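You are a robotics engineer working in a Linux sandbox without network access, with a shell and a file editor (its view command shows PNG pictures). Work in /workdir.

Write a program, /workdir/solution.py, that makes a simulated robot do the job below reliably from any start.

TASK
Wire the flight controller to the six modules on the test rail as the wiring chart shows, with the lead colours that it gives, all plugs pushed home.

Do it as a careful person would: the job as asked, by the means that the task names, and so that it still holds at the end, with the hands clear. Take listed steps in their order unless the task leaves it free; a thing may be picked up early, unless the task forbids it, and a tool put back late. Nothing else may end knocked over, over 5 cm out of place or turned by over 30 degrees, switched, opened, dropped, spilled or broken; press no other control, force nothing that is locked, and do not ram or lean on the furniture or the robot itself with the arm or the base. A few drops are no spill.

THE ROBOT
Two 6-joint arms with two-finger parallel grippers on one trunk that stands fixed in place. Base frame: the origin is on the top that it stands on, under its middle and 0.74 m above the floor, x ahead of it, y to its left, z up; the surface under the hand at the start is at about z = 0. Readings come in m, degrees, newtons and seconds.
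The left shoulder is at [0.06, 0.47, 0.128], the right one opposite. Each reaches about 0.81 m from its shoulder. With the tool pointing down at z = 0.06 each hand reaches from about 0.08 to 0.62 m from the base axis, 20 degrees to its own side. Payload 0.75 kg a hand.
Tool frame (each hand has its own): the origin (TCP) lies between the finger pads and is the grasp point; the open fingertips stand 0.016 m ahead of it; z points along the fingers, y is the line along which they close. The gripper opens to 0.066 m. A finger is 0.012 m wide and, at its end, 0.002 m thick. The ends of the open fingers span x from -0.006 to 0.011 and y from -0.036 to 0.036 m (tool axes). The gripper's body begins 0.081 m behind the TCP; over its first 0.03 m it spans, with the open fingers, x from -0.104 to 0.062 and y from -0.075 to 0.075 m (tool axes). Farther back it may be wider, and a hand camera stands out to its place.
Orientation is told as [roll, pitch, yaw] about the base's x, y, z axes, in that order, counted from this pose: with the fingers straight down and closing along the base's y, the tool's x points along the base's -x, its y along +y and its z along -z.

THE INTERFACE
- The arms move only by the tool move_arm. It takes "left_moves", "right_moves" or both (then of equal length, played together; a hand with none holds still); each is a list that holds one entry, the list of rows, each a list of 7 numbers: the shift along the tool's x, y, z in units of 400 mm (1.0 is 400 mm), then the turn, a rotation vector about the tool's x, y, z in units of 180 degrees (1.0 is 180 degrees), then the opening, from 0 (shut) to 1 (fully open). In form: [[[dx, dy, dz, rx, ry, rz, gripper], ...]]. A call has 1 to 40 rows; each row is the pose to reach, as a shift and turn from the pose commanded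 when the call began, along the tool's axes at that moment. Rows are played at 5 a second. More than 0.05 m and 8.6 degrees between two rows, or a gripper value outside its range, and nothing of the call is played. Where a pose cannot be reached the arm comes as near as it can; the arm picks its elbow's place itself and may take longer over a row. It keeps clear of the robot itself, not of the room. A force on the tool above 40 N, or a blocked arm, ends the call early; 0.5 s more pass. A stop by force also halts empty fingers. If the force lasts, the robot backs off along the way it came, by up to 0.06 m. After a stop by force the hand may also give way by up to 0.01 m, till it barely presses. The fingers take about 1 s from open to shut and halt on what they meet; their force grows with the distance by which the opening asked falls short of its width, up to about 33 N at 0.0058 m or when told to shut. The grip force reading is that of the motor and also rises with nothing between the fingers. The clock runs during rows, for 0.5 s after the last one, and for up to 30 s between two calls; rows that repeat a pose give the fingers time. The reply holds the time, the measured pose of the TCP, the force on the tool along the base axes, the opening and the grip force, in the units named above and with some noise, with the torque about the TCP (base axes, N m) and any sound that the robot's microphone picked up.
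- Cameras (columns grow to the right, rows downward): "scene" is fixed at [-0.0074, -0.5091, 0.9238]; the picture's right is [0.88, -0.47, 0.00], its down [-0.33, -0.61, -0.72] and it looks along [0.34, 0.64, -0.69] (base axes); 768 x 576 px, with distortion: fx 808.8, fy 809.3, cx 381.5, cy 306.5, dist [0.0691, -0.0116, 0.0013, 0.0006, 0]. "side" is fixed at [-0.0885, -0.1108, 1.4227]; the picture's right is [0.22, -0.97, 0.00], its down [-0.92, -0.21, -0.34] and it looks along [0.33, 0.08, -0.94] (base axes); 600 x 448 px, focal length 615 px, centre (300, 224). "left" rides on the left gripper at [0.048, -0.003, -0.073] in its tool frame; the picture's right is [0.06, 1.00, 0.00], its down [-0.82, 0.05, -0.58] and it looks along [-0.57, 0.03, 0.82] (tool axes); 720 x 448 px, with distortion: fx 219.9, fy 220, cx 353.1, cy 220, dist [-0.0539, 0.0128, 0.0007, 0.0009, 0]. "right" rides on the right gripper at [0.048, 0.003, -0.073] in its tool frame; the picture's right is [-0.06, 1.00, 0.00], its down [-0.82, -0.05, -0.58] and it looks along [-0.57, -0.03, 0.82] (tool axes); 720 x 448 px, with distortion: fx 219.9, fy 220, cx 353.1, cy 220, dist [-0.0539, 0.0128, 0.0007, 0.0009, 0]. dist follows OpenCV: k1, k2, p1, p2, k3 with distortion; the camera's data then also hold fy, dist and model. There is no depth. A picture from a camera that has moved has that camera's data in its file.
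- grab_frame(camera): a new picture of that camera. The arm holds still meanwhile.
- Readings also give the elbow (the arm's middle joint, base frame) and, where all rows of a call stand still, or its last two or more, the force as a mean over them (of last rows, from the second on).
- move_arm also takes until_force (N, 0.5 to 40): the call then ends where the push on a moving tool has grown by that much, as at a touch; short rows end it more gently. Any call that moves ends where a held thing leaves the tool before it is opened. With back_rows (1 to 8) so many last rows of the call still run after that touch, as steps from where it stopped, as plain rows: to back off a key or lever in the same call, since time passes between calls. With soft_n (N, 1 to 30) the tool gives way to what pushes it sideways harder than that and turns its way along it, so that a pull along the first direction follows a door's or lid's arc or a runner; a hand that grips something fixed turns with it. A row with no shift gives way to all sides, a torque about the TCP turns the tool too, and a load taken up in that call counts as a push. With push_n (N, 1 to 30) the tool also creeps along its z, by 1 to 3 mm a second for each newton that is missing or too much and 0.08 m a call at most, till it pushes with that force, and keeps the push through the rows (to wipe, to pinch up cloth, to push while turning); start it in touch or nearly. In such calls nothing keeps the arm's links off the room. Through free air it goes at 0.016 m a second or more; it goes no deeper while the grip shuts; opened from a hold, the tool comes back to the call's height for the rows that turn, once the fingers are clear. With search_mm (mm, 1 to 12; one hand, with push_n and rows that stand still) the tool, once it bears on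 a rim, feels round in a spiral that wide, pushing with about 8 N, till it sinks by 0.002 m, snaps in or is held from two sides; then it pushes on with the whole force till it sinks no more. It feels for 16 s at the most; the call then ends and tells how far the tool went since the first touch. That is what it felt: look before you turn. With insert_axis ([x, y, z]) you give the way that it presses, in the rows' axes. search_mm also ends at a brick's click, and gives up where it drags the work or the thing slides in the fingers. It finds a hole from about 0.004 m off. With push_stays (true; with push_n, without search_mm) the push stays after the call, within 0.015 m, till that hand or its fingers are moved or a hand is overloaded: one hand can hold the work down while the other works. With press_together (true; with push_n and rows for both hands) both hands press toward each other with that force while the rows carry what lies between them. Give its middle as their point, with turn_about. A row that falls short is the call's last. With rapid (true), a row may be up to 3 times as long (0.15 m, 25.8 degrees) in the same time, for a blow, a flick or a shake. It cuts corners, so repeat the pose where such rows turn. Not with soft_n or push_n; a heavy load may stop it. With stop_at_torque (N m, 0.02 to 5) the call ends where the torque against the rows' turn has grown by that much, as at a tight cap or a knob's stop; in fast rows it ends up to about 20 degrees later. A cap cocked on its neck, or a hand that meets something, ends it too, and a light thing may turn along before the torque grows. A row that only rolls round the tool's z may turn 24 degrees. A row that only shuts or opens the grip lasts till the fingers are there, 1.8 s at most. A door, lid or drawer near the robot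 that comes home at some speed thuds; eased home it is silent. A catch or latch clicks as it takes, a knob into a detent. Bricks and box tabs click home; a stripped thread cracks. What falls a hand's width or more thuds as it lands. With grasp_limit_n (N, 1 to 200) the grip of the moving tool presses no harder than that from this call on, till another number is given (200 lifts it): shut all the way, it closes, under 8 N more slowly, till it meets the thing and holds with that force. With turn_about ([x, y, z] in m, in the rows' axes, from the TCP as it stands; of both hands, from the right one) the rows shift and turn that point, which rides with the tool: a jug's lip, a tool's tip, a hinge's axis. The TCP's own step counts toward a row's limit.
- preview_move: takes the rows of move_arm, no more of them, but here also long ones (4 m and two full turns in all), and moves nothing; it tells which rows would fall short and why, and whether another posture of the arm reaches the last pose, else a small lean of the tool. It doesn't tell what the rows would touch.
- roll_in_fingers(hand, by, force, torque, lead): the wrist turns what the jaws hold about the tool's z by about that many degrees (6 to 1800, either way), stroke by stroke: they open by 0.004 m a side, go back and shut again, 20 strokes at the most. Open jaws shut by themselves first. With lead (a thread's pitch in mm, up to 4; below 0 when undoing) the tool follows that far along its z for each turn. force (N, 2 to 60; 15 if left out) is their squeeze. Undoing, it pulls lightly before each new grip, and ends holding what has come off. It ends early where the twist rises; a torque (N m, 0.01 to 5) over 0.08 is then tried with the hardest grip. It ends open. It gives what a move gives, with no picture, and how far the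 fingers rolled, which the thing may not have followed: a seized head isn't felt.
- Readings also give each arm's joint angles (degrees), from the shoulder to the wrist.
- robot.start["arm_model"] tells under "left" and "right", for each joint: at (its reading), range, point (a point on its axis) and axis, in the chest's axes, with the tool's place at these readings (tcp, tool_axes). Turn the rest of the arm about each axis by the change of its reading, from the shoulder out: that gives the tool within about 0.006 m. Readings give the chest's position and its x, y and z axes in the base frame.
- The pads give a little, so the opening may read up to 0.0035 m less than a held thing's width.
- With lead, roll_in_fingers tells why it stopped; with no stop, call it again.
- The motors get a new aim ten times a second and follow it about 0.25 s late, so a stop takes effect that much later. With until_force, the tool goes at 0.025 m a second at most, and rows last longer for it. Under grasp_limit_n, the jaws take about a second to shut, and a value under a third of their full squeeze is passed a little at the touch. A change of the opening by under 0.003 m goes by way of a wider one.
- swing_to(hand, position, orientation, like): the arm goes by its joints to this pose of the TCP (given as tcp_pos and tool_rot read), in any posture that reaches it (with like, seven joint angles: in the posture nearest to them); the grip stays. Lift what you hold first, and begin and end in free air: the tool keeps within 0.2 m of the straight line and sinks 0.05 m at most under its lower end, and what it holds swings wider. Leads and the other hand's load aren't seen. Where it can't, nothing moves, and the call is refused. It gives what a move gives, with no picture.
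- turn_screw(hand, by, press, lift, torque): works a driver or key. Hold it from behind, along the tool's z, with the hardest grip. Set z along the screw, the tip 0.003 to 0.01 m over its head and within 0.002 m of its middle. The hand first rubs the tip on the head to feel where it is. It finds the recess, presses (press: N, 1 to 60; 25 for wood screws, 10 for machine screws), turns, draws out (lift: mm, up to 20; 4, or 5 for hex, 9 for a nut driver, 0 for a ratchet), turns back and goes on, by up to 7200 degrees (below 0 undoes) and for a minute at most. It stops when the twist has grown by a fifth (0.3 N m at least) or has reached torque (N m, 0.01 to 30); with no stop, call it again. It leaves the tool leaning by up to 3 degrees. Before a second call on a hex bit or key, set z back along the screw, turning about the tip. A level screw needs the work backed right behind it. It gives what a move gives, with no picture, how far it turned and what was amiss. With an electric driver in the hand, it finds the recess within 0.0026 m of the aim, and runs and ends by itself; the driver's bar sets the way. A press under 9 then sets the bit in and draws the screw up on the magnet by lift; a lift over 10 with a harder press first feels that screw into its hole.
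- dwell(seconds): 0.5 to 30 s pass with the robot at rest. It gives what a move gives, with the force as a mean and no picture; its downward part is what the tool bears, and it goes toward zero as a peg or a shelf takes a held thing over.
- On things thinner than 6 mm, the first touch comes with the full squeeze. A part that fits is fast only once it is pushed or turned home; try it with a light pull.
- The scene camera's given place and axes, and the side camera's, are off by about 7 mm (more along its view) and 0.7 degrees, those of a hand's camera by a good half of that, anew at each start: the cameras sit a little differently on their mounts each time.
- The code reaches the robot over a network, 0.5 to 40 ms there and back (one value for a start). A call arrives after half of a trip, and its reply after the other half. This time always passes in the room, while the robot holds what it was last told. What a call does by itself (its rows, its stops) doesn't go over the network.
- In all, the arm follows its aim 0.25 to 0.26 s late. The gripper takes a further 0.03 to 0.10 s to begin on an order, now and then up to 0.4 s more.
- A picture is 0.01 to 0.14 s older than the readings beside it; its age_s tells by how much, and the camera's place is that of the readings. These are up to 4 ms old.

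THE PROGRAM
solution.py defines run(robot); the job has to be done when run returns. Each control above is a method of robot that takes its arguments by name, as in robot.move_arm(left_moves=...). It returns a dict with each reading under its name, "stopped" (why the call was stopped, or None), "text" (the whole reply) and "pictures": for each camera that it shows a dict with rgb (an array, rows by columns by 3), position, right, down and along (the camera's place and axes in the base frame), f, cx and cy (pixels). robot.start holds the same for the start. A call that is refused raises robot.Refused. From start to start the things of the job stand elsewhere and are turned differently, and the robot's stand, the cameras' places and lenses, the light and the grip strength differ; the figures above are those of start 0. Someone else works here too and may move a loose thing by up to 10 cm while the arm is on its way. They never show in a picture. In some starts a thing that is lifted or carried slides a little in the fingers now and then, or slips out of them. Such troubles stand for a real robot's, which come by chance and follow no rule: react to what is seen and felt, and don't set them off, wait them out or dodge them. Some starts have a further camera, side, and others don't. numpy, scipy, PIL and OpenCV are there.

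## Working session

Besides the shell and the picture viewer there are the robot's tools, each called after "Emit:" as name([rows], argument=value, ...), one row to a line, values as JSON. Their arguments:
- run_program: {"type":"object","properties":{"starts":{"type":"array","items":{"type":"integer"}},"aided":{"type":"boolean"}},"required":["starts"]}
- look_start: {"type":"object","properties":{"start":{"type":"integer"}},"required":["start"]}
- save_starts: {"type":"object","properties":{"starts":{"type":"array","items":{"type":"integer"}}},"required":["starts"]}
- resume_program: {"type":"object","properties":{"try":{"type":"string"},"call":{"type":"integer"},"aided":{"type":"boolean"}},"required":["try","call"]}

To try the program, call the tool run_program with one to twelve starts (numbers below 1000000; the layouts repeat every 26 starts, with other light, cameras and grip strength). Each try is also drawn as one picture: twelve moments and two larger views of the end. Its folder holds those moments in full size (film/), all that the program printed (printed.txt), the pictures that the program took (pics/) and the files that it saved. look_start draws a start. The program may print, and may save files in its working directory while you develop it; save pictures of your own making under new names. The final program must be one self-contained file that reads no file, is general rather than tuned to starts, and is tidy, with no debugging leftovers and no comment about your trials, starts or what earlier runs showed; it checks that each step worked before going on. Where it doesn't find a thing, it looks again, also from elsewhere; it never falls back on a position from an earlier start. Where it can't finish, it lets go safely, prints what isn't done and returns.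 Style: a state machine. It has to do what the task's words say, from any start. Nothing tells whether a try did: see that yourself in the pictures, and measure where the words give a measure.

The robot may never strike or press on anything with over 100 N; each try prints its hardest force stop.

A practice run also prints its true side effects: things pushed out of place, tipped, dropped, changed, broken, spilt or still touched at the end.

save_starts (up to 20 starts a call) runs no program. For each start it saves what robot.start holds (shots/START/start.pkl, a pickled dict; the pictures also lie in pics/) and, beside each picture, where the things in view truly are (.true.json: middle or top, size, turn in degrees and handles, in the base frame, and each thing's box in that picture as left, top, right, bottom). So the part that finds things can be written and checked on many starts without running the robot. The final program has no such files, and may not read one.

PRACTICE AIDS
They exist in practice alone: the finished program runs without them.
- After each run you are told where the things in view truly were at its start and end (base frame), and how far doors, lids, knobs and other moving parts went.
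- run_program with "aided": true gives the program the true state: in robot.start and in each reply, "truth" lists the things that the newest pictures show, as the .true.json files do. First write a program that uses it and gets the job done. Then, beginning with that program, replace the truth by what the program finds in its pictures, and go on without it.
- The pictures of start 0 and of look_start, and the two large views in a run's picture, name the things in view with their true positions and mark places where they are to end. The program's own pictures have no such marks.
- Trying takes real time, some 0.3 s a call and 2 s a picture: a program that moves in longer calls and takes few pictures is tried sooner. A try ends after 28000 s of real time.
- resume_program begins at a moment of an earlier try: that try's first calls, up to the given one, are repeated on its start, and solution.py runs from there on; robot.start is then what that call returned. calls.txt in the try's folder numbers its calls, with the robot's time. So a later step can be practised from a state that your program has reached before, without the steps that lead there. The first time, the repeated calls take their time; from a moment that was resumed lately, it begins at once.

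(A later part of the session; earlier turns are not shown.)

```bash
cd /workdir && cat src/77_planner.py
```

```text
# --------------------------------------------------------------------------- what to do next

# A plug is taken to a socket, or with direct false to a better place; a cable is lifted by a pinch and laid down anew.
Take = namedtuple("Take", "lead arm plug socket tilt direct")
Pinch = namedtuple("Pinch", "cost place tilt yaw heading hang tips")
Hoist = namedtuple("Hoist", "lead arm pinch place heading")


def map_cells(points):
    return np.clip(np.round((MAP_CORNER - points[..., :2]) / MAP_STEP), 0, np.subtract(MAP_SHAPE, 1)).astype(np.int32)


def gaps_from(points, filled=False):
    """A map of the bench that tells the distance from some points, or from their hull (below 0 within it)."""
    free, cells = np.ones(MAP_SHAPE, np.uint8), map_cells(points)
    if filled:
        cv2.fillConvexPoly(free, cv2.convexHull(cells[:, ::-1].copy()), 0)
    free[tuple(cells.T)] = 0
    return MAP_STEP * (cv2.distanceTransform(free, cv2.DIST_L2, 5) - filled * cv2.distanceTransform(1 - free, cv2.DIST_L2, 5))


def least_gap(gaps, points):
    return gaps[tuple(map_cells(points).T)].min()


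def apart(points, place):
    return np.linalg.norm(points - place[:2], axis=-1)


class Places:
    """The ways to lay something on the bench, each with its tip at a point and turned to a heading."""

    def __init__(self, outline, headings):
        x, y, heading = (axis.ravel() for axis in np.meshgrid(np.arange(-0.30, -0.03, 0.0125), np.arange(-0.30, 0.31, 0.0125), headings))
        tip = np.c_[x, y]
        points = tip[:, None] + outline[:, :1] * towards(heading)[:, None] + outline[:, 1:] * towards(heading + 90)[:, None]
        fits = on_bench(points + (0.012, 0)).all(1) & on_bench(points).all(1)
        self.tip, self.heading, self.points = tip[fits], heading[fits], points[fits]
        self.ahead, self.left = towards(self.heading), towards(self.heading + 90)
        self.cells = map_cells(self.points) @ np.array([MAP_SHAPE[1], 1], np.int32)

    def at(self, back, left=0.0):
        return self.tip - back * self.ahead + left * self.left

    def crowding(self, gaps, margin):
        """0 where it keeps that margin, 1 where it touches, more where it overlaps."""
        near = ramp(gaps, margin, 0.002).astype(np.float32).ravel()[self.cells]
        return near.max(1) + 2 * near.mean(1)


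LEAD_PLACES = Places(np.array([(x, y) for x in np.linspace(0, -0.165, 12) for y in (-0.036, 0, 0.036)]
                              + [(-0.18, -0.022), (-0.19, 0), (-0.18, 0.022)]), range(-60, 61, 15))
PLUG_PLACES = Places(np.array([(x, y) for x in (-0.005, -0.017, -0.029) for y in (-0.012, 0, 0.012)] + [(-0.04, 0)]), range(-105, 106, 15))


def swing_of(lead, pinch, heading):
    """How far the hand turns to lay a pinched cable down toward a heading. A whole lead may go down either way round."""
    swing = heading - pinch.heading
    return swing - np.copysign(180, swing) * (np.abs(swing) > 120) * (len(lead.open) == 2)


def hoist_path(hoist):
    """The hand's poses to peel a pinched cable off the bench, to carry it, and to lay it down."""
    arm, pinch, place = hoist.arm, hoist.pinch, hoist.place
    swing, ahead, top = swing_of(hoist.lead, pinch, hoist.heading), towards(hoist.heading) * pinch.hang, pinch.hang + 0.03

    def hand(point, height, share):
        return arm.leaned(fingers_at((*point, height), 0, pinch.yaw + share * swing))

    over = pinch.place + 0.75 * (pinch.tips - pinch.place)
    over[0] = min(over[0], -0.04)
    over += (arm.shoulder[:2] - over) * (1 - np.clip(apart(over, arm.shoulder), FOOT_RANGE, HAND_RANGE) / apart(over, arm.shoulder))
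    return ([hand(pinch.place + along * (over - pinch.place), up * top, 0) for along, up in ((0.2, 0.27), (0.63, 0.6), (1, 1))],
            [hand((over + place + 0.9 * ahead) / 2, top, 0.5), hand(place + 0.9 * ahead, top, 1)],
            [hand(place + along * ahead, up * pinch.hang + 0.005, 1) for along, up in ((0.85, 0.9), (0.53, 0.68), (0.18, 0.32), (0, 0))])


class Planner:
    """Picks the next step. A lead is wired only once the room that it sweeps is free of the other loose ones."""

    def __init__(self, arms, leads, record):
        self.arms, self.record, self.all_leads = arms, record, leads
        self.leads = [lead for lead in leads if len(lead.points)]
        self.loose = [lead for lead in self.leads if len(lead.open) == 2]
        self.wired = [lead for lead in self.leads if len(lead.open) < 2]
        self.gaps = {lead: gaps_from(lead.points) for lead in self.leads}
        self.crowding = {lead: LEAD_PLACES.crowding(self.gaps[lead], 0.02 if lead in self.loose else 0.035) for lead in self.leads}
        self.loops = {lead: LEAD_PLACES.crowding(gaps_from(lead.loop(), True), 0.025) for lead in self.leads if lead.open}
        self.pinch, self.unreadiness = functools.cache(self.pinch), functools.cache(self.unreadiness)
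        self.hoist_to, self.hardship = functools.cache(self.hoist_to), functools.cache(self.hardship)

    def near_robot(self, hands):
        return sum(ramp(apart(hands, place), radius + 0.125, radius + 0.1) for place, radius in posts(self.arms))

    def remoteness(self, socket, hands):
        """0 where a hand that gets to this socket has an easy reach, 1 where none reaches."""
        arms = [arm for arm in self.arms if arm.stretch(grasp_on(seated(socket), TILTS[-1])) < MOST_STRETCH]
        return ramp(np.min([apart(hands, arm.shoulder) for arm in arms or self.arms], 0), HAND_RANGE - 0.055, HAND_RANGE - 0.015)

    # -- single plugs

    def other_plugs(self, plug=None):
        """The plugs that the fingers keep off; in a deadlock they may brush them."""
        return [end for lead in self.leads for end in lead.ends if end is not plug and not self.record.deadlock]

    def take(self, lead, plug, socket):
        """The best way to take a plug: straight to its socket if an arm can. None if no hand gets at it."""
        ways = []
        for arm, tilt in itertools.product(self.arms, TILTS):
            hand = grasp_on(plug, tilt)
            stretch = arm.stretch(seated(socket) @ inverse(plug) @ hand)
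            direct = stretch < MOST_STRETCH and tilt > LEAST_TILT      # upright fingers would meet the rail
            cost = (abs(tilt - 20) / 40 + 0.3 * (arm is not self.arms[0]) + 10 * max(arm.stretch(hand) - EASY_STRETCH, 0)
                    + (30 * max(stretch - EASY_STRETCH, 0) if direct else 5) + self.record.misfits[socket, arm.name, tilt])
            ways.append((cost, hand, Take(lead, arm, plug, socket, tilt, direct)))
        for _, hand, take in sorted(ways, key=lambda way: way[0]):
            if take.arm.reaches(hand) and has_room(self.arms, hand, PLUG_OPENING, self.other_plugs(plug)):
                return take
        return None

    def takes(self, lead):
        """How to take each of a lead's loose plugs, in the best order. None if the lead has to be laid down anew."""
        if len(lead.plugs) < len(lead.open) or lead.colour in self.record.awkward:
            return None
        plugs = lead.plugs[::-1] if len(lead.open) == 2 and lead.winding() < 0 else lead.plugs
        takes = [self.take(lead, plug, socket) for plug, socket in zip(plugs, lead.open)]
        if None in takes:
            return None
        if len(takes) == 2:
            outward = [side * (SOCKET_Y[take.socket] - take.plug[1, 3]) for side, take in zip((1, -1), takes)]
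            costs = [abs(way) + 10 * max(-0.02 - way, 0) + 0.3 * (not take.direct) for way, take in zip(outward, takes)]
            takes = takes[::-1] if costs[1] < costs[0] else takes
        return takes

    def plug_costs(self, lead, plug, socket, arm):
        """What speaks against each place for a plug of this lead, to be laid there by this arm."""
        places, twins = PLUG_PLACES, [end for end in lead.ends if end is not plug]
        cost = 2 * sum(places.crowding(self.gaps[other], 0.018) for other in self.leads if other is not lead)
        cost += 2 * apart(places.tip, seated(socket)[:, 3]) + np.abs(places.heading) / 150
        for twin in twins[:1]:
            half = lead.course[:CABLE_STEPS // 3] if twin is lead.ends[0] else lead.course[-CABLE_STEPS // 3:]
            slack = places.at(2 * TIP) - boot_of(twin)[:2]
            needed = np.linalg.norm(slack, axis=1) + 0.0004 * np.abs(wrapped(bearing(slack) - places.heading)) + 0.045
            cost += places.crowding(gaps_from(np.r_[half, plug_points(twin)]), 0.02) + 10 * ramp(needed, CABLE_LENGTH - 0.02, CABLE_LENGTH)
        hands = places.at(TIP + 0.06)
        return (cost + 5 * self.remoteness(socket, hands) + 10 * ramp(apart(hands, arm.shoulder), HAND_RANGE - 0.045, HAND_RANGE)
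                + 10 * self.near_robot(places.at(TIP)))

    def plug_places(self, take):
        """The poses in which to lay down a plug that doesn't go straight to its socket, the best first."""
        order = np.argsort(self.plug_costs(take.lead, take.plug, take.socket, take.arm))[:40]
        return [pose(euler(0, 0, PLUG_PLACES.heading[k]), (*PLUG_PLACES.at(TIP)[k], BODY_HALF[2])) for k in order]

    # -- whole leads

    def pinch(self, lead, arm):
        """Where this arm can pinch a cable, clear of the others: a loose lead at its middle, else near its loose end."""
        whole, way = len(lead.open) == 2, 1 if lead.plugs else -1
        course, showing, steps = lead.course[::way], lead.showing[::way], np.arange(len(lead.course))
        if len(course) < 8:
            return None
        best = 6 if not whole else CABLE_STEPS // 2 if len(lead.ends) == 1 and way == 1 else len(course) // 2
        around = np.concatenate([np.zeros((0, 2)), *map(plug_points, lead.ends)] + [other.points for other in self.leads if other is not lead])
        gaps = np.minimum(distances(course, around), (cdist(course, course) + (np.abs(steps[:, None] - steps) < 7)).min(1))
        costs = (np.abs(steps - best) / 8 + 4 * ramp(gaps, 0.018, 0.007) + 2 * ramp(showing, 0.25, 0.05)
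                 + 3 * (cdist(course, self.record.missed) < 0.015).sum(1) + 4 * self.near_robot(course))
        usable = (gaps > 0.005) & (showing > 0.05) & (apart(course, arm.shoulder) < HAND_RANGE + 0.07) & (steps > 2) & (steps < len(course) - (3 if whole else 16))
        for k in np.argsort(costs)[usable[np.argsort(costs)]][:20]:
            heading = bearing(course[k - 2] - course[k + 2])
            tips = (course[0] + course[-1]) / 2 if whole else course[0]
            hang = min(CABLE_STEP * (CABLE_STEPS // 2 + abs(k - best)) + 0.022 if whole else CABLE_STEP * k + 2 * TIP, 0.23)
            waist = bearing(course[k] - arm.shoulder[:2])
            wrist = wrapped(2 * (heading - waist)) / 2
            for tilt, yaw in itertools.product((0, 14, -14, 25, -25), (waist + wrist, waist + wrist - np.copysign(180, wrist))):
                hand = fingers_at((*course[k], PINCH_Z), tilt, yaw)
                if abs(yaw - waist) < 125 and abs(yaw) < 150 and has_room(self.arms, hand, CABLE_OPENING, self.other_plugs()) and arm.reaches(hand):
                    if whole:
                        heading += 90 * np.sign(wrapped(bearing(tips - course[k]) - heading))
                    cost = costs[k] / 4 + abs(tilt) / 60 + 0.2 * (arm is not self.arms[0])
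                    return Pinch(cost, course[k], tilt, yaw, wrapped(heading), hang, tips)
        return None

    def hardship(self, lead, arm, places):
        """What speaks against each place as the hand's way to it goes."""
        pinch = self.pinch(lead, arm)
        wrist = pinch.yaw + swing_of(lead, pinch, places.heading) - bearing(places.at(pinch.hang) - arm.shoulder[:2])
        return (pinch.cost + 20 * self.near_robot(places.at(pinch.hang)) + 20 * ramp(np.abs(wrist), 155, 170)
                + 20 * ramp(apart(places.at(0.1 * pinch.hang), arm.shoulder), HAND_RANGE, HAND_RANGE + 0.015))

    def hoist_to(self, lead, arm, places, k):
        """The step that lifts a lead to one of the places; None if the arm doesn't reach all the way."""
        pinch = self.pinch(lead, arm)
        hoist = Hoist(lead, arm, pinch, places.at(pinch.hang)[k], places.heading[k])
        peel, carry, lay = hoist_path(hoist)
        return hoist if arm.reaches(peel[-1], *carry, lay[-1]) else None

    def best_hoist(self, lead, places, costs):
        """The cheapest place to which a lead can be lifted, by costs for each arm: (cost, its number, the step), or None."""
        ways = []
        for arm in self.arms:
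            if self.pinch(lead, arm):
                total = costs(arm) + self.hardship(lead, arm, places)
                ways += [(total[k], k, arm) for k in np.argsort(total)[:40]]
        for cost, k, arm in sorted(ways, key=lambda way: way[0]):
            if self.hoist_to(lead, arm, places, k):
                return cost, k, self.hoist_to(lead, arm, places, k)
        return None

    def new_place(self, lead, costs):
        costs = costs + 4 * sum(self.crowding[other] for other in self.wired)
        return self.best_hoist(lead, LEAD_PLACES, lambda arm: costs)

    def unreadiness(self, lead):
        """For each place of a lead, the steps that it would still need before it could be wired from there."""
        places, (left, right) = LEAD_PLACES, SOCKET_Y[lead.sockets]
        steps = np.maximum(ramp(places.tip[:, 1], left, left + 0.03), ramp(places.tip[:, 1], right, right - 0.03))
        steps = np.maximum(steps, ramp(places.tip[:, 0], -0.23, -0.26))
        for socket, side in zip(lead.sockets, (0.03, -0.03)):
            steps = np.maximum(steps, 0.8 * self.remoteness(socket, places.at(TIP + 0.06, side)))
        return steps + np.abs(places.heading) / 200 + apart(places.tip, np.array([0, (left + right) / 2]))

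    def lies_ready(self, lead):
        left, right = SOCKET_Y[lead.sockets]
        return (right - 0.04 < np.mean([plug[1, 3] for plug in lead.plugs]) < left + 0.04 and abs(lead.winding()) == 1
                and all(abs(heading_of(plug)) < 85 and plug[0, 3] > -0.31 for plug in lead.plugs)
                and (lead.colour in self.record.on_top or all(least_gap(self.gaps[other], lead.points) > 0.004 for other in self.wired)))

    def clear_room(self, lead, points):
        """The cost of lifting the other loose leads out of the room that this one sweeps from these points, and the steps."""
        room = gaps_from(np.concatenate([lead.loop(), points]), True)
        in_room, crowding = LEAD_PLACES.crowding(room, 0.025), {other: self.crowding[other] for other in self.loose}
        blocking = [other for other in self.loose if other is not lead and self.record.hoists[other.colour] < MOST_HOISTS
                    and least_gap(room, other.points) < 0.004]
        total, steps = 0.0, []
        while blocking:
            ways = [self.new_place(other, 4 * in_room + 3 * sum(crowding[each] for each in crowding if each is not other)
                                   + 0.7 * self.unreadiness(other) + 0.15 * sum(self.loops[each] for each in self.loops if each is not other))
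                    for other in blocking]
            if not any(ways):
                return total + 6 * len(blocking), steps
            cost, k, step = min(filter(None, ways), key=lambda way: way[0])
            total, crowding[step.lead] = total + 1 + cost, LEAD_PLACES.crowding(gaps_from(LEAD_PLACES.points[k]), 0.02)
            steps.append(step), blocking.remove(step.lead)
        return total, steps

    def options(self, lead):
        """Ways to get a loose lead wired, as (cost, first step): from where it lies, or from a place before its sockets."""
        options, tired = [], self.record.hoists[lead.colour] >= MOST_HOISTS
        takes = self.takes(lead)
        if takes:
            cost, steps = self.clear_room(lead, lead.points)
            options.append((cost + sum(not take.direct for take in takes) + 30 * (not self.lies_ready(lead)), (steps + takes)[0]))
        if not (options and (tired or options[0][0] < 1.5)):
            way = self.new_place(lead, 3 * self.unreadiness(lead) + sum(self.crowding[other] for other in self.loose if other is not lead))
            if way:
                cost, steps = self.clear_room(lead, LEAD_PLACES.points[way[1]])
                under = [step for step in steps if least_gap(self.gaps[step.lead], LEAD_PLACES.points[way[1]]) < 0.012]
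                options.append((1 + 0.3 * way[0] + cost + self.record.hoists[lead.colour], steps[0] if under else way[2]))
        return options

    def second_end(self, lead):
        """The next step for a lead with one plug home."""
        takes = self.takes(lead)
        if takes:
            return takes[0]
        plug = lead.plugs[0] if lead.plugs else None
        near_rail = 3 * ramp(PLUG_PLACES.tip[:, 0], -0.10, -0.06)       # a hanging plug lands less exactly than a held one
        way = self.best_hoist(lead, PLUG_PLACES, lambda arm: self.plug_costs(lead, plug, lead.open[0], arm) + near_rail)
        return way and way[2]

    def next_step(self, colours, current):
        """The next step for one of the leads of these colours, the current one if possible: (its colour, the step), or None."""
        for lead in self.wired:
            step = lead.open and lead.colour in colours and self.second_end(lead)
            if step:
                return lead.colour, step
        leads = [lead for lead in self.loose if lead.colour in colours]
        for group in ([lead for lead in leads if lead.colour == current], leads):
            options = [(cost - 15 * lead.loop()[:, 0].min(), lead.colour, step) for lead in group for cost, step in self.options(lead)]
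            trace("note", "options", *[f"{colour} {cost:.1f} {type(step).__name__} {step.lead.colour};" for cost, colour, step in options])  #dev
            if options:
                return min(options, key=lambda option: option[0])[1:]
        return None


class Record:
    """What the work so far has taught."""

    def __init__(self, deadlock=False):
        self.hoists, self.setbacks, self.misfits, self.deadlock = Counter(), Counter(), Counter(), deadlock
        self.awkward, self.on_top, self.missed = set(), set(), np.zeros((0, 2))
```

```bash
cd /workdir && cat src/80_job.py
```

```text
# --------------------------------------------------------------------------- the job

OVERVIEWS = [(-0.05, 0.19, 0.16, -15, 0), (-0.07, -0.10, 0.15, -3, 0), (-0.17, -0.15, 0.16, -15, 0),
             (-0.25, -0.04, 0.17, -25, 0), (-0.15, 0.11, 0.17, -20, 0)]
WIDE_VIEWS = [(-0.14, 0.33, 0.17, -15, 0), (0.0, 0.30, 0.17, 0, 0), (-0.03, -0.15, 0.17, 20, -45), (-0.20, -0.24, 0.17, 10, -90)]
CHECK_VIEWS = [(-0.03, y, 0.075, 25, 0) if y > -0.15 else (-0.04, -0.185, 0.075, 30, -15) for y in SOCKET_Y]


class Job:
    """The state machine: each state is a method that returns the next one."""

    def __init__(self, robot):
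        self.arms = self.left, self.right = Arm(robot, "left"), Arm(robot, "right")
        self.arm, self.wiring, self.home, self.record = self.right, {}, set(), Record()
        self.planner = self.current = self.step = self.plug = self.held = None
        self.steps, self.tries, self.crowded = 0, 0, False

    def run(self, state):
        faults = 0
        while state:
            trace("state", self, state.__name__)  #dev
            try:
                state = state()
            except Exception as fault:
                print(f"The step '{state.__name__}' broke off: {fault!r}")
                trace("note", "FAULT", __import__("traceback").format_exc())  #dev
                faults += 1
                self.steps += MOST_STEPS * (faults > 3)
                state = self.recover if faults < 6 else self.report

    # -- helpers

    def rise(self, height=0.11):
        if self.arm.tool[2, 3] < height - 0.02:
            self.arm.move(shifted(self.arm.tool, (0, 0, height - self.arm.tool[2, 3])))

    def park(self):
        self.rise()
        self.arm.move(self.arm.frame @ view_pose(REST[self.arm.name]), grip=1.0, speed=0.24)

    def use(self, arm):
        if arm is not self.arm:
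            self.park()
        self.arm = arm
        self.rise()

    def look_from(self, views):
        self.use(self.left)
        pictures = []
        for view in views:
            self.arm.move(view_pose(view), grip=1.0, speed=0.24, rest=1)
            pictures.append(self.arm.look())
        return pictures

    def plugged(self):
        return [(colour, socket) for colour, sockets in self.wiring.items() for socket in sockets if socket in self.home]

    def verify(self, plugs):
        """Look closely at these plugs, which count as home, and strike off those that aren't."""
        plugs = sorted(plugs, key=lambda plug: -SOCKET_Y[plug[1]])
        pictures = self.look_from(dict.fromkeys(CHECK_VIEWS[socket] for _, socket in plugs))
        for colour, socket in plugs:
            views = [picture for picture in pictures if picture.shows(seated(socket)[:3, 3]) and agreement(picture, colour, seated(socket)) is not None]
            plug, score = fit_plug(best_views(views, seated(socket)), colour, seated(socket), SEATED_SPREAD)
            gap = seated(socket)[0, 3] - plug[0, 3]
            trace("note", "verify", colour, socket, len(views), round(gap * 1000, 1), round(score, 2))  #dev
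            if views and (score < 0.3 or (score > 0.55 and gap > 0.0018)):
                print(f"{colour} lead: a plug is no longer home")
                self.home.remove(socket)

    def plan_with(self, pictures, margin=0.0):
        """Find the leads in these pictures and pick the next step."""
        plan = Plan(pictures, margin)
        leads = [Lead(plan, colour, sockets, self.home) for colour, sockets in self.wiring.items()]
        self.planner = Planner(self.arms, leads, self.record)
        colours = [colour for colour in self.wiring if self.record.setbacks[colour] < MOST_SETBACKS]
        self.current, self.step = self.planner.next_step(colours, self.current) or (None, None)
        trace("step", self)  #dev

    def let_go(self):
        self.arm.fingers(0.022, rest=3)
        self.arm.move(self.arm.tool @ pose(place=(0, 0, -0.025)), speed=0.05)

    def setback(self, why):
        """Note that a step failed; a lead whose plugs keep failing is to be laid down anew."""
        colour = self.step.lead.colour
        print(f"{colour} lead: {why}")
        trace("note", "SETBACK", colour, why)  #dev
        self.record.setbacks[colour] += 1
        if self.record.setbacks[colour] % 3 == 0:
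            self.record.awkward.add(colour)
        return self.scan

    def see_held(self):
        """Measure how the plug lies in the fingers. False if it doesn't show there as it should."""
        picture = self.arm.look()
        picture.shadow = 0.35
        pitch = np.degrees(np.arctan2(self.held[2, 0], -self.held[0, 0]))
        starts = [picture.tool @ pose(euler(180, more - pitch, 180), self.held[:3, 3] * [1, 0, 1]) for more in (0, -7, 7, -14, 14)]
        plug, score = max((fit_plug([picture], self.step.lead.colour, start, HELD_SPREAD) for start in starts), key=lambda fit: fit[1])
        trace("note", "held", show(inverse(picture.tool) @ plug), round(score, 2))  #dev
        if score > 0.5:
            self.held = inverse(picture.tool) @ plug
        return score > 0.55

    def allowance(self):
        """Where to aim from a socket's middle: the tip tends to sink, and to stray away from the shoulder."""
        away = seated(self.step.socket)[:3, 3] - self.arm.shoulder
        return np.array([0, -0.0008 * away[1] / np.linalg.norm(away), 0.0003])

    def hand_at(self, gap, up=0.0):
        """The hand's pose with the plug's tip so far before its socket."""
        return shifted(seated(self.step.socket, TIP - BODY_HALF[0] + gap), self.allowance() + (0, 0, up)) @ inverse(self.held)

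    def can_insert(self):
        """Whether the plug, as it now lies in the fingers, can be pushed home."""
        if not self.see_held():
            return False
        hand = self.hand_at(BODY_HALF[0] - TIP + 0.001)
        return (self.arm.stretch(hand) < MOST_STRETCH + 0.01 and hand[0, 2] > np.sin(np.radians(LEAST_TILT))
                and abs(self.held[0, 3] - FINGER_END[0]) < 0.009
                and has_room(self.arms, hand, 0.02, [seated(socket) for socket in self.home]))

    def tip_miss(self):
        return apply(self.arm.tool @ self.held, (TIP, 0, 0)) - (0, SOCKET_Y[self.step.socket], SOCKET_Z)

    # -- states: getting to know the bench

    def survey(self):
        for arm, guide in ((self.left, None), (self.right, self.left)):
            self.use(arm)
            if not any(find_rail(arm, shift, guide) for shift in VIEW_SHIFTS):
                print(f"The {arm.name} hand's camera doesn't find the rail.")
                return self.finish
        return self.study_chart

    def study_chart(self):
        self.use(self.left)
        wiring = read_chart(self.left)
        for shift in VIEW_SHIFTS[1:]:
            wiring = wiring or (find_rail(self.left, shift, self.right) and read_chart(self.left))
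        if not wiring:
            print("The wiring chart can't be read.")
            return self.finish
        self.wiring, self.left.survey, self.right.survey = wiring, [], []
        return self.scan

    def scan(self):
        self.steps += 1
        if len(self.home) == len(SOCKET_Y) or self.steps > MOST_STEPS:
            return self.check
        pictures = self.look_from(OVERVIEWS)
        popped = [arm.has_heard("pop") for arm in self.arms]
        scores = [max([agreement(picture, colour, seated(socket)) or 0 for picture in best_views(pictures, seated(socket))], default=0)
                  for colour, socket in self.plugged()]
        trace("note", "seated", np.round(scores, 2), popped)  #dev
        self.verify([plug for plug, score in zip(self.plugged(), scores) if score < 0.3 or any(popped)])
        self.plan_with(pictures)
        if self.step is None or any(lead.open and not len(lead.points) for lead in self.planner.all_leads):
            self.plan_with(pictures + self.look_from(WIDE_VIEWS), 0.1)
        if self.step is None:
            self.steps, self.record = self.steps + 10, Record(deadlock=True)
            return self.scan
        self.record.deadlock = False
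        self.use(self.step.arm)
        return self.pinch if isinstance(self.step, Hoist) else self.inspect

    # -- states: laying a lead down anew

    def pinch(self):
        arm, pinch = self.arm, self.step.pinch
        place = pinch.place

        def hand(height):
            return fingers_at((*place, PINCH_Z + height), pinch.tilt, pinch.yaw)

        arm.move(hand(0.10), hand(0.03), grip=CABLE_OPENING / FULL_OPENING, rest=1)
        for height in (0.02, 0.015):
            aside = cable_aside(arm.look(), self.step.lead.colour, place, pinch.yaw)
            place = place + (aside or 0) * towards(pinch.yaw + 90)
            arm.creep(hand(height))
            if abs(aside or 0) < 0.003:
                break
        if aside is not None:
            arm.creep(hand(0.008)) and arm.creep(hand(0), free=False) and arm.ease()
            arm.fingers(0, rest=5, squeeze=CABLE_SQUEEZE)
            for height in np.arange(0.004, 0.021, 0.004):       # a cable may arch, and the fingers meet at their ends alone
                if arm.opening <= 0.001:
                    arm.fingers(0.009)
                    arm.creep(hand(height))
                    arm.fingers(0, rest=5, squeeze=CABLE_SQUEEZE)
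                    trace("note", "felt", round(height * 1000), round(arm.opening * 1000, 1))  #dev
            arm.look()  #dev
            if 0.001 < arm.opening < 0.004:
                return self.hoist
            self.let_go()
        self.record.missed = np.r_[self.record.missed, [pinch.place]]
        return self.setback("its cable isn't where it was" if aside is None else "the fingers didn't get its cable alone")

    def hoist(self):
        arm, colour = self.arm, self.step.lead.colour
        peel, carry, lay = hoist_path(self.step)
        done = arm.move(*peel, speed=0.08) and arm.move(*carry, speed=0.1, rest=4) and arm.move(*lay, speed=0.06)
        if not done and arm.opening > 0.001:
            arm.move(shifted(arm.tool, (min(-0.08 - arm.tool[0, 3], 0), 0, 0.04 - arm.tool[2, 3])), speed=0.06)
        self.let_go()
        self.record.hoists[colour] += 1
        self.record.awkward.discard(colour)
        self.record.on_top.add(colour)
        return self.scan if done else self.setback("its cable slipped or caught while it was lifted")

    # -- states: plugging in

    def inspect(self):
        arm, take, colour = self.arm, self.step, self.step.lead.colour
        hand, back = grasp_on(take.plug, take.tilt), -0.015 * take.plug[:3, 0] * [1, 1, 0]
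        arm.move(shifted(hand, (0, 0, 0.10)), shifted(hand, back + (0, 0, 0.06)), grip=PLUG_OPENING / FULL_OPENING, rest=1)
        pictures = [arm.look()]
        fits = [fit_plug(pictures, colour, take.plug @ pose(euler(roll, 0, 0)), LOOSE_SPREAD, (0.006, 0.004, 0.002, 0.001, 0.001))
                for roll in (0, 90)]
        trace("note", "near", *[f"{show(plug)} {score:.2f};" for plug, score in fits])  #dev
        plug, score = fits[int(fits[1][1] > fits[0][1] + 0.03)]
        if score < 0.5:
            return self.setback("its plug isn't where it was")
        arm.move(shifted(grasp_on(plug, take.tilt), (0, 0, 0.024)), speed=0.08, rest=1)
        pictures.append(arm.look())
        plug, score = fit_plug(pictures, colour, plug, LOOSE_SPREAD)
        self.plug = upright(plug)
        trace("note", "close", show(self.plug), round(score, 2))  #dev
        if abs(roll_of(plug)) > 35 or cable_over(pictures[0], colour, self.plug):
            self.record.awkward.add(colour)
            return self.setback("its plug lies on its side or under a cable")
        self.crowded = self.plug[2, 3] < 0.009 and cable_beside(pictures[0], self.plug)
        return self.grasp

    def grasp(self):
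        arm, take = self.arm, self.step
        hand = grasp_on(self.plug, take.tilt, 0.004 if self.crowded else 0.0013)
        for height in (0.017, 0.011, 0.005, 0.001):
            arm.creep(shifted(hand, (0, 0, height)))
        if not arm.settle(hand, 0.001, 2, slack=0.002) and np.linalg.norm(arm.miss(hand)[:3]) > 0.0045:
            arm.look()  #dev
            return self.setback("the fingers didn't get down beside its plug")
        arm.fingers(0, rest=4)
        self.held = inverse(arm.tool) @ self.plug
        if not 0.0118 < arm.opening < 0.0148:
            arm.look()  #dev
            self.let_go()
            return self.setback("the fingers didn't get its plug squarely")
        return self.lift

    def lift(self):
        """The plug goes back before it goes far up: that draws its tip out of a socket, or from under a cable."""
        arm, take, stuck = self.arm, self.step, in_socket(self.plug)
        free, height = shifted(arm.tool, (0, 0, 0 if stuck else 0.013)), arm.tool[2, 3] + 0.045
        back = shifted(free, (*(-0.02 * towards(heading_of(self.plug))), 0))
        if stuck or (arm.reaches(back) and has_room(self.arms, back, arm.opening, self.planner.other_plugs(take.plug))):
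            arm.move(free, back, speed=0.04)
        if not arm.move(shifted(arm.tool, (0, 0, height - arm.tool[2, 3])), speed=0.06):
            return self.drop_off
        self.tries = 0
        return self.carry if take.direct and not self.crowded and self.can_insert() else self.lay_down

    def carry(self):
        arm = self.arm
        if not (arm.move(self.hand_at(0.04, 0.035), self.hand_at(0.034), speed=0.12) and arm.creep(self.hand_at(0.026))):
            return self.drop_off
        return self.align if self.can_insert() else self.drop_off

    def align(self):
        arm = self.arm
        for leeway in (0.0009, 0.001, 0.0011, 0.0013):
            if not all(arm.creep(self.hand_at(gap), slack=0.0012) for gap in (0.019, 0.014, 0.010, 0.0065, 0.003)):
                break
            trace("note", "tip", (self.tip_miss() * 1000).round(1))  #dev
            if np.abs(self.tip_miss() - self.allowance())[1:].max() < leeway:
                return self.insert
            arm.move(self.hand_at(0.028), speed=0.05)
        return self.withdraw

    def insert(self):
        arm = self.arm
        arm.has_heard("snap")
        arm.creep(self.hand_at(-0.001), slack=0.0012, free=False)
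        trace("note", "touch", (self.tip_miss() * 1000).round(1))  #dev
        if np.abs(self.tip_miss()[1:]).max() < 0.0019:
            arm.play([arm.aim], rest=1, push_n=15, search_mm=3, insert_axis=arm.tool[0, :3].tolist())
        trace("note", "in", self.step.socket, arm.name, self.step.tilt, (self.tip_miss() * 1000).round(1), "snap" in arm.heard)  #dev
        if not arm.has_heard("snap"):
            arm.look()  #dev
            self.record.misfits[self.step.socket, arm.name, self.step.tilt] += 0.2
            return self.withdraw
        self.home.add(self.step.socket)
        self.record.on_top.clear()
        self.let_go()
        return self.scan

    def withdraw(self):
        self.tries += 1
        self.arm.move(shifted(self.arm.tool, (-0.026 - self.tip_miss()[0], 0, 0)), speed=0.04)
        return self.align if self.tries < 5 and self.can_insert() else self.drop_off

    def drop_off(self):
        """The plug can't go in as it is held, or has left the fingers."""
        self.setback("its plug didn't go in" if self.arm.opening > 0.004 else "its plug slipped from the fingers")
        return self.lay_down

    def lay_down(self):
        arm, take = self.arm, self.step
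        hands = (grasp_on(place, take.tilt) for place in self.planner.plug_places(take))
        hand = next((hand for hand in hands if has_room(self.arms, hand, PLUG_OPENING, self.planner.other_plugs(take.plug)) and arm.reaches(hand)),
                    shifted(grasp_on(self.plug, take.tilt), (-0.04 * in_socket(self.plug), 0, 0)))
        lowest = apply(hand @ self.held, np.r_[PARTS["shell"], PARTS["body"]])[:, 2].min()
        hand = shifted(hand, (0, 0, max(0.001, 0.001 - lowest)))
        if arm.opening > 0.004:
            lifted = shifted(arm.tool, (0, 0, max(0.06 - arm.tool[2, 3], 0)))
            arm.move(lifted, shifted(hand, (0, 0, 0.04)), shifted(hand, (0, 0, 0.008)), speed=0.1) and arm.creep(hand, free=False)
        self.let_go()
        return self.scan

    # -- states: the end

    def recover(self):
        """After a refused move or another fault."""
        self.arm.renew_aim()
        self.let_go()
        return self.scan if self.wiring else self.finish

    def check(self):
        self.verify(self.plugged())
        return self.finish if len(self.home) == len(SOCKET_Y) or self.steps > MOST_STEPS else self.scan

    def finish(self):
        self.park()
        return self.report

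    def report(self):
        missing = [colour for colour in LEADS if not self.home.issuperset(self.wiring.get(colour, [None]))]
        print(f"Not wired: the {', '.join(missing)} lead(s)." if missing else "All six leads are wired.")
        trace("note", "END", self.steps, dict(self.record.hoists), dict(self.record.setbacks))  #dev


def run(robot):
    job = Job(robot)
    job.run(job.survey)
```

```bash
cd /workdir && cat src/70_survey.py src/75_grasps.py; ./py fin.py 32 215
```

```text
# --------------------------------------------------------------------------- finding the rail

# Views as (x, y, z, tilt, yaw): the first ones in the base frame, high over the bench; the near ones at the rail.
REST = {"left": (0.28, 0.47, 0.22, 0, 0), "right": (0.30, -0.36, 0.22, 0, 0)}
FIRST_VIEWS = {
    "left": [(0.36, 0.40, 0.22, 15, -20), (0.30, 0.32, 0.16, 25, 0), (0.40, 0.30, 0.22, 0, 0), (0.41, 0.17, 0.22, 10, 0),
             (0.38, 0.08, 0.20, 10, 0), (0.41, 0.20, 0.15, 10, 0), (0.30, 0.20, 0.24, 35, 0), (0.24, 0.25, 0.15, 20, 10)],
    "right": [(0.36, -0.20, 0.25, 15, 30), (0.30, -0.10, 0.18, 25, 15), (0.41, -0.10, 0.15, 15, 0),
              (0.33, -0.03, 0.19, 10, -10), (0.38, 0.02, 0.14, 25, 35), (0.32, 0.07, 0.15, 30, 45),
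              (0.33, -0.02, 0.22, 35, 35)]}
NEAR_VIEWS = {
    "left": [(-0.10, 0.005, 0.10, 35, 30), (-0.06, -0.115, 0.14, 20, 25), (-0.03, -0.175, 0.075, 25, 0),
             (-0.03, -0.095, 0.075, 25, 0), (-0.03, 0.005, 0.075, 25, 0), (-0.10, 0.085, 0.10, 35, -30),
             (-0.03, 0.105, 0.075, 25, 0), (-0.03, 0.195, 0.075, 25, 0), (-0.04, 0.185, 0.12, 25, -15)],
    "right": [(-0.07, -0.15, 0.09, 30, 35), (-0.04, -0.18, 0.075, 25, 10), (-0.03, -0.215, 0.075, 25, 0),
              (-0.10, -0.235, 0.09, 35, -25), (-0.03, -0.275, 0.075, 25, 0), (-0.06, -0.30, 0.09, 30, 30)]}
VIEW_SHIFTS = [(0, 0, 0), (-0.015, 0.015, 0.005), (-0.02, -0.015, 0.01)]


def view_pose(view):
    return hand_pose(view[:3], *view[3:])


def take_views(arm, views, shift):
    for view in (shifted(view_pose(view), shift) for view in views):
        if arm.reaches(view) and arm.move(view, rest=1):
            arm.survey.append(arm.look())
        else:  #dev
            trace("note", "view missed", view[:3, 3])  #dev


def find_rail(arm, shift, guide=None):
    """Look over the bench, calibrate the arm and tie its frame to the rail. True if that worked.

    All views are moved by the shift. A guide is an arm that knows already where the rail is."""
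    set_frame(arm, np.eye(4))
    take_views(arm, FIRST_VIEWS[arm.name], shift)
    if not calibrate(arm):
        return False
    if guide:
        set_frame(arm, guide.frame)
    else:
        score, rail = max((spot_controller(picture) for picture in arm.survey[-3:]), key=lambda found: found[0])
        trace("note", "controller", score, rail[:3, 3])  #dev
        if score < 0.55:
            return False
        set_frame(arm, inverse(rail))
    take_views(arm, NEAR_VIEWS[arm.name], shift)
    if not (calibrate(arm) and fit_rail(arm)):
        return False
    learn_colours(arm)
    return True


# --------------------------------------------------------------------------- where a hand fits

CHART_BOX = (pose(euler(0, 30, 0), (0.07, 0, 0)), (0, -0.21, 0), (0.03, 0.235, 0.32))


def hand_points(opening):
    """Points on the fingers, the camera and the gripper's body, in tool axes."""
    points = [(x, side * (opening / 2 + y), FINGER_END[2] - up)
              for up in (0, 0.005, 0.01, 0.017, 0.025, 0.035, 0.045, 0.056) for side in (1, -1)
              for x in np.linspace(-0.0025 - 0.1 * up, 0.0085 + 0.18 * up, 3) for y in np.linspace(0, 0.002 + 0.57 * up, 3)]
    points += itertools.product((0.035, 0.05, 0.065), (-0.02, 0, 0.02), (-0.062,))
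    points += itertools.product((-0.02, 0.02), (-0.075, -0.04, 0.04, 0.075), (-0.05,))
    points += itertools.product((-0.104, -0.06), (-0.035, 0, 0.035), (-0.081, -0.11))
    return np.array(points)


def gap_to(points, frame, low, high):
    """The least distance from some points to a box; below 0 if one lies within it."""
    local = apply(inverse(frame), points)
    beyond = np.maximum(np.subtract(low, local), local - high)
    return float(np.min(np.linalg.norm(np.maximum(beyond, 0), axis=1) + np.minimum(beyond.max(1), 0)))


def has_room(arms, hand, opening, plugs=()):
    """Whether the hand, there and on its way down, stays off the rail, the chart, the robot and these plugs.

    The cable of a plug in a socket is off the bench for some way: a finger on it would draw the plug."""
    points = apply(hand, hand_points(opening))
    points = np.concatenate([points + [0, 0, up] for up in (0, 0.008, 0.016, 0.024)])
    gaps = [gap_to(points, np.eye(4), *box) for box in RAIL_BOXES] + [gap_to(points, *CHART_BOX)]
    gaps += [gap_to(points, plug, (-0.06 if in_socket(plug) else -TIP, -0.007, -0.005), (0.012, 0.007, 0.005)) for plug in plugs]
    gaps += [distances(points, place[None]).min() - radius for place, radius in posts(arms)]
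    return min(gaps) > 0


def posts(arms):
    """The robot's trunk and the feet of its arms, as places on the bench with their radii."""
    return [(arms[0].frame[:2, 3], TRUNK_RADIUS)] + [(arm.shoulder[:2], FOOT_RADIUS) for arm in arms]


def fingers_at(place, tilt, yaw):
    """The hand's pose with the middle of its fingers' ends at a place."""
    return hand_pose(place, tilt, yaw) @ pose(place=-FINGER_END)


def grasp_on(plug, tilt, floor=0.0013):
    """The hand's pose with its fingers on both sides of a plug's body, their ends at least so far over the bench."""
    place = apply(plug, (-0.002, 0, 0))
    place[2] = max(place[2] - 0.002, floor + 0.0052 * np.sin(np.radians(abs(tilt))))
    return fingers_at(place, tilt, heading_of(plug))


def cable_beside(picture, plug):
    """Whether a cable lies where the fingers would close on a plug."""
    sides = np.concatenate([grid((-0.0085, side * 0.0095, 0), (0.001, 0, 0), (0, side * 0.001, 0), 14, 7) for side in (1, -1)])
    points = apply(pose(euler(0, 0, heading_of(plug)), (*plug[:2, 3], CABLE_RADIUS)), sides)
    paint = np.max([picture.sample(shades(picture)[colour] * picture.clear, points) for colour in LEADS], 0)
    trace("note", "beside", (paint > 0.5).sum())  #dev
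    return (paint > 0.5).sum() > 3


def cable_over(picture, colour, plug):
    """Whether a cable of another colour lies on a plug."""
    top = apply(plug, grid((-0.015, -0.005, BODY_HALF[2]), (0.001, 0, 0), (0, 0.001, 0), 24, 11))
    top = top[np.abs(apply(inverse(plug), top)[..., 1]) < np.interp(apply(inverse(plug), top)[..., 0], (-0.010, -0.009), (0.0012, 0.006))]
    paint = np.max([picture.sample(shades(picture)[other], top) for other in LEADS if other != colour], 0)
    trace("note", "over", (paint > 0.6).mean().round(2))  #dev
    return (paint > 0.6).mean() > 0.08


def cable_aside(picture, colour, place, yaw):
    """How far a cable lies to the left of a place, across a direction. None if it isn't there."""
    across = np.arange(-0.024, 0.0241, 0.0005)
    points = apply(pose(euler(0, 0, yaw), (*place, CABLE_RADIUS)), grid((-0.003, across[0], 0), (0, 0.0005, 0), (0.001, 0, 0), len(across), 7))
    paint = np.convolve(picture.sample(shades(picture)[colour], points).mean(0), np.ones(5) / 5, "same")
    best = (paint - 25 * np.abs(across)).argmax()
    trace("note", "aside", across[best].round(4), paint[best].round(2))  #dev
    return across[best] if paint[best] > 0.25 else None
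calibrate left 8 pics 1156 obs med 0.132 dq [-0.    0.37 -0.19  2.03 -1.91 -0.07  0.06  0.08  0.05] [ 1.4  3.1 -3.3]
calibrate left 17 pics 2446 obs med 0.175 dq [-0.    0.21 -0.27  2.01 -1.81 -0.07 -0.05  0.05  0.02] [ 1.5  3.3 -3.3]
rail left 91 seen 43 near 43 good rms [0.58 0.5 ] frame [ 0.4764  0.1858 -0.0001  0.0014 -0.0007 -0.0082]
colours [0.9823529 1.0038685 1.0132827] (-0.07795802+0.023886029j)
calibrate right 7 pics 560 obs med 0.126 dq [-0.    0.08 -0.29 -1.91  0.04  1.2   0.06  0.18  0.19] [-1.1  0.6  5.3]
calibrate right 13 pics 1540 obs med 0.147 dq [ 0.    0.2  -0.23 -1.91 -0.08  1.34  0.    0.08  0.13] [-0.6 -0.1  5.2]
rail right 71 seen 25 near 25 good rms [0.36 0.38] frame [ 0.4805  0.1862  0.0011  0.0005 -0.0019 -0.0127]
colours [1.0017301 0.9966942 1.       ] (-0.07522228+0.023378344j)
239 239 [78, 106, 132, 159, 199, 238, 284, 323, 348, 370, 394, 446, 483, 537, 575, 620, 657, 676, 694, 713, 731, 750, 768, 787]
```

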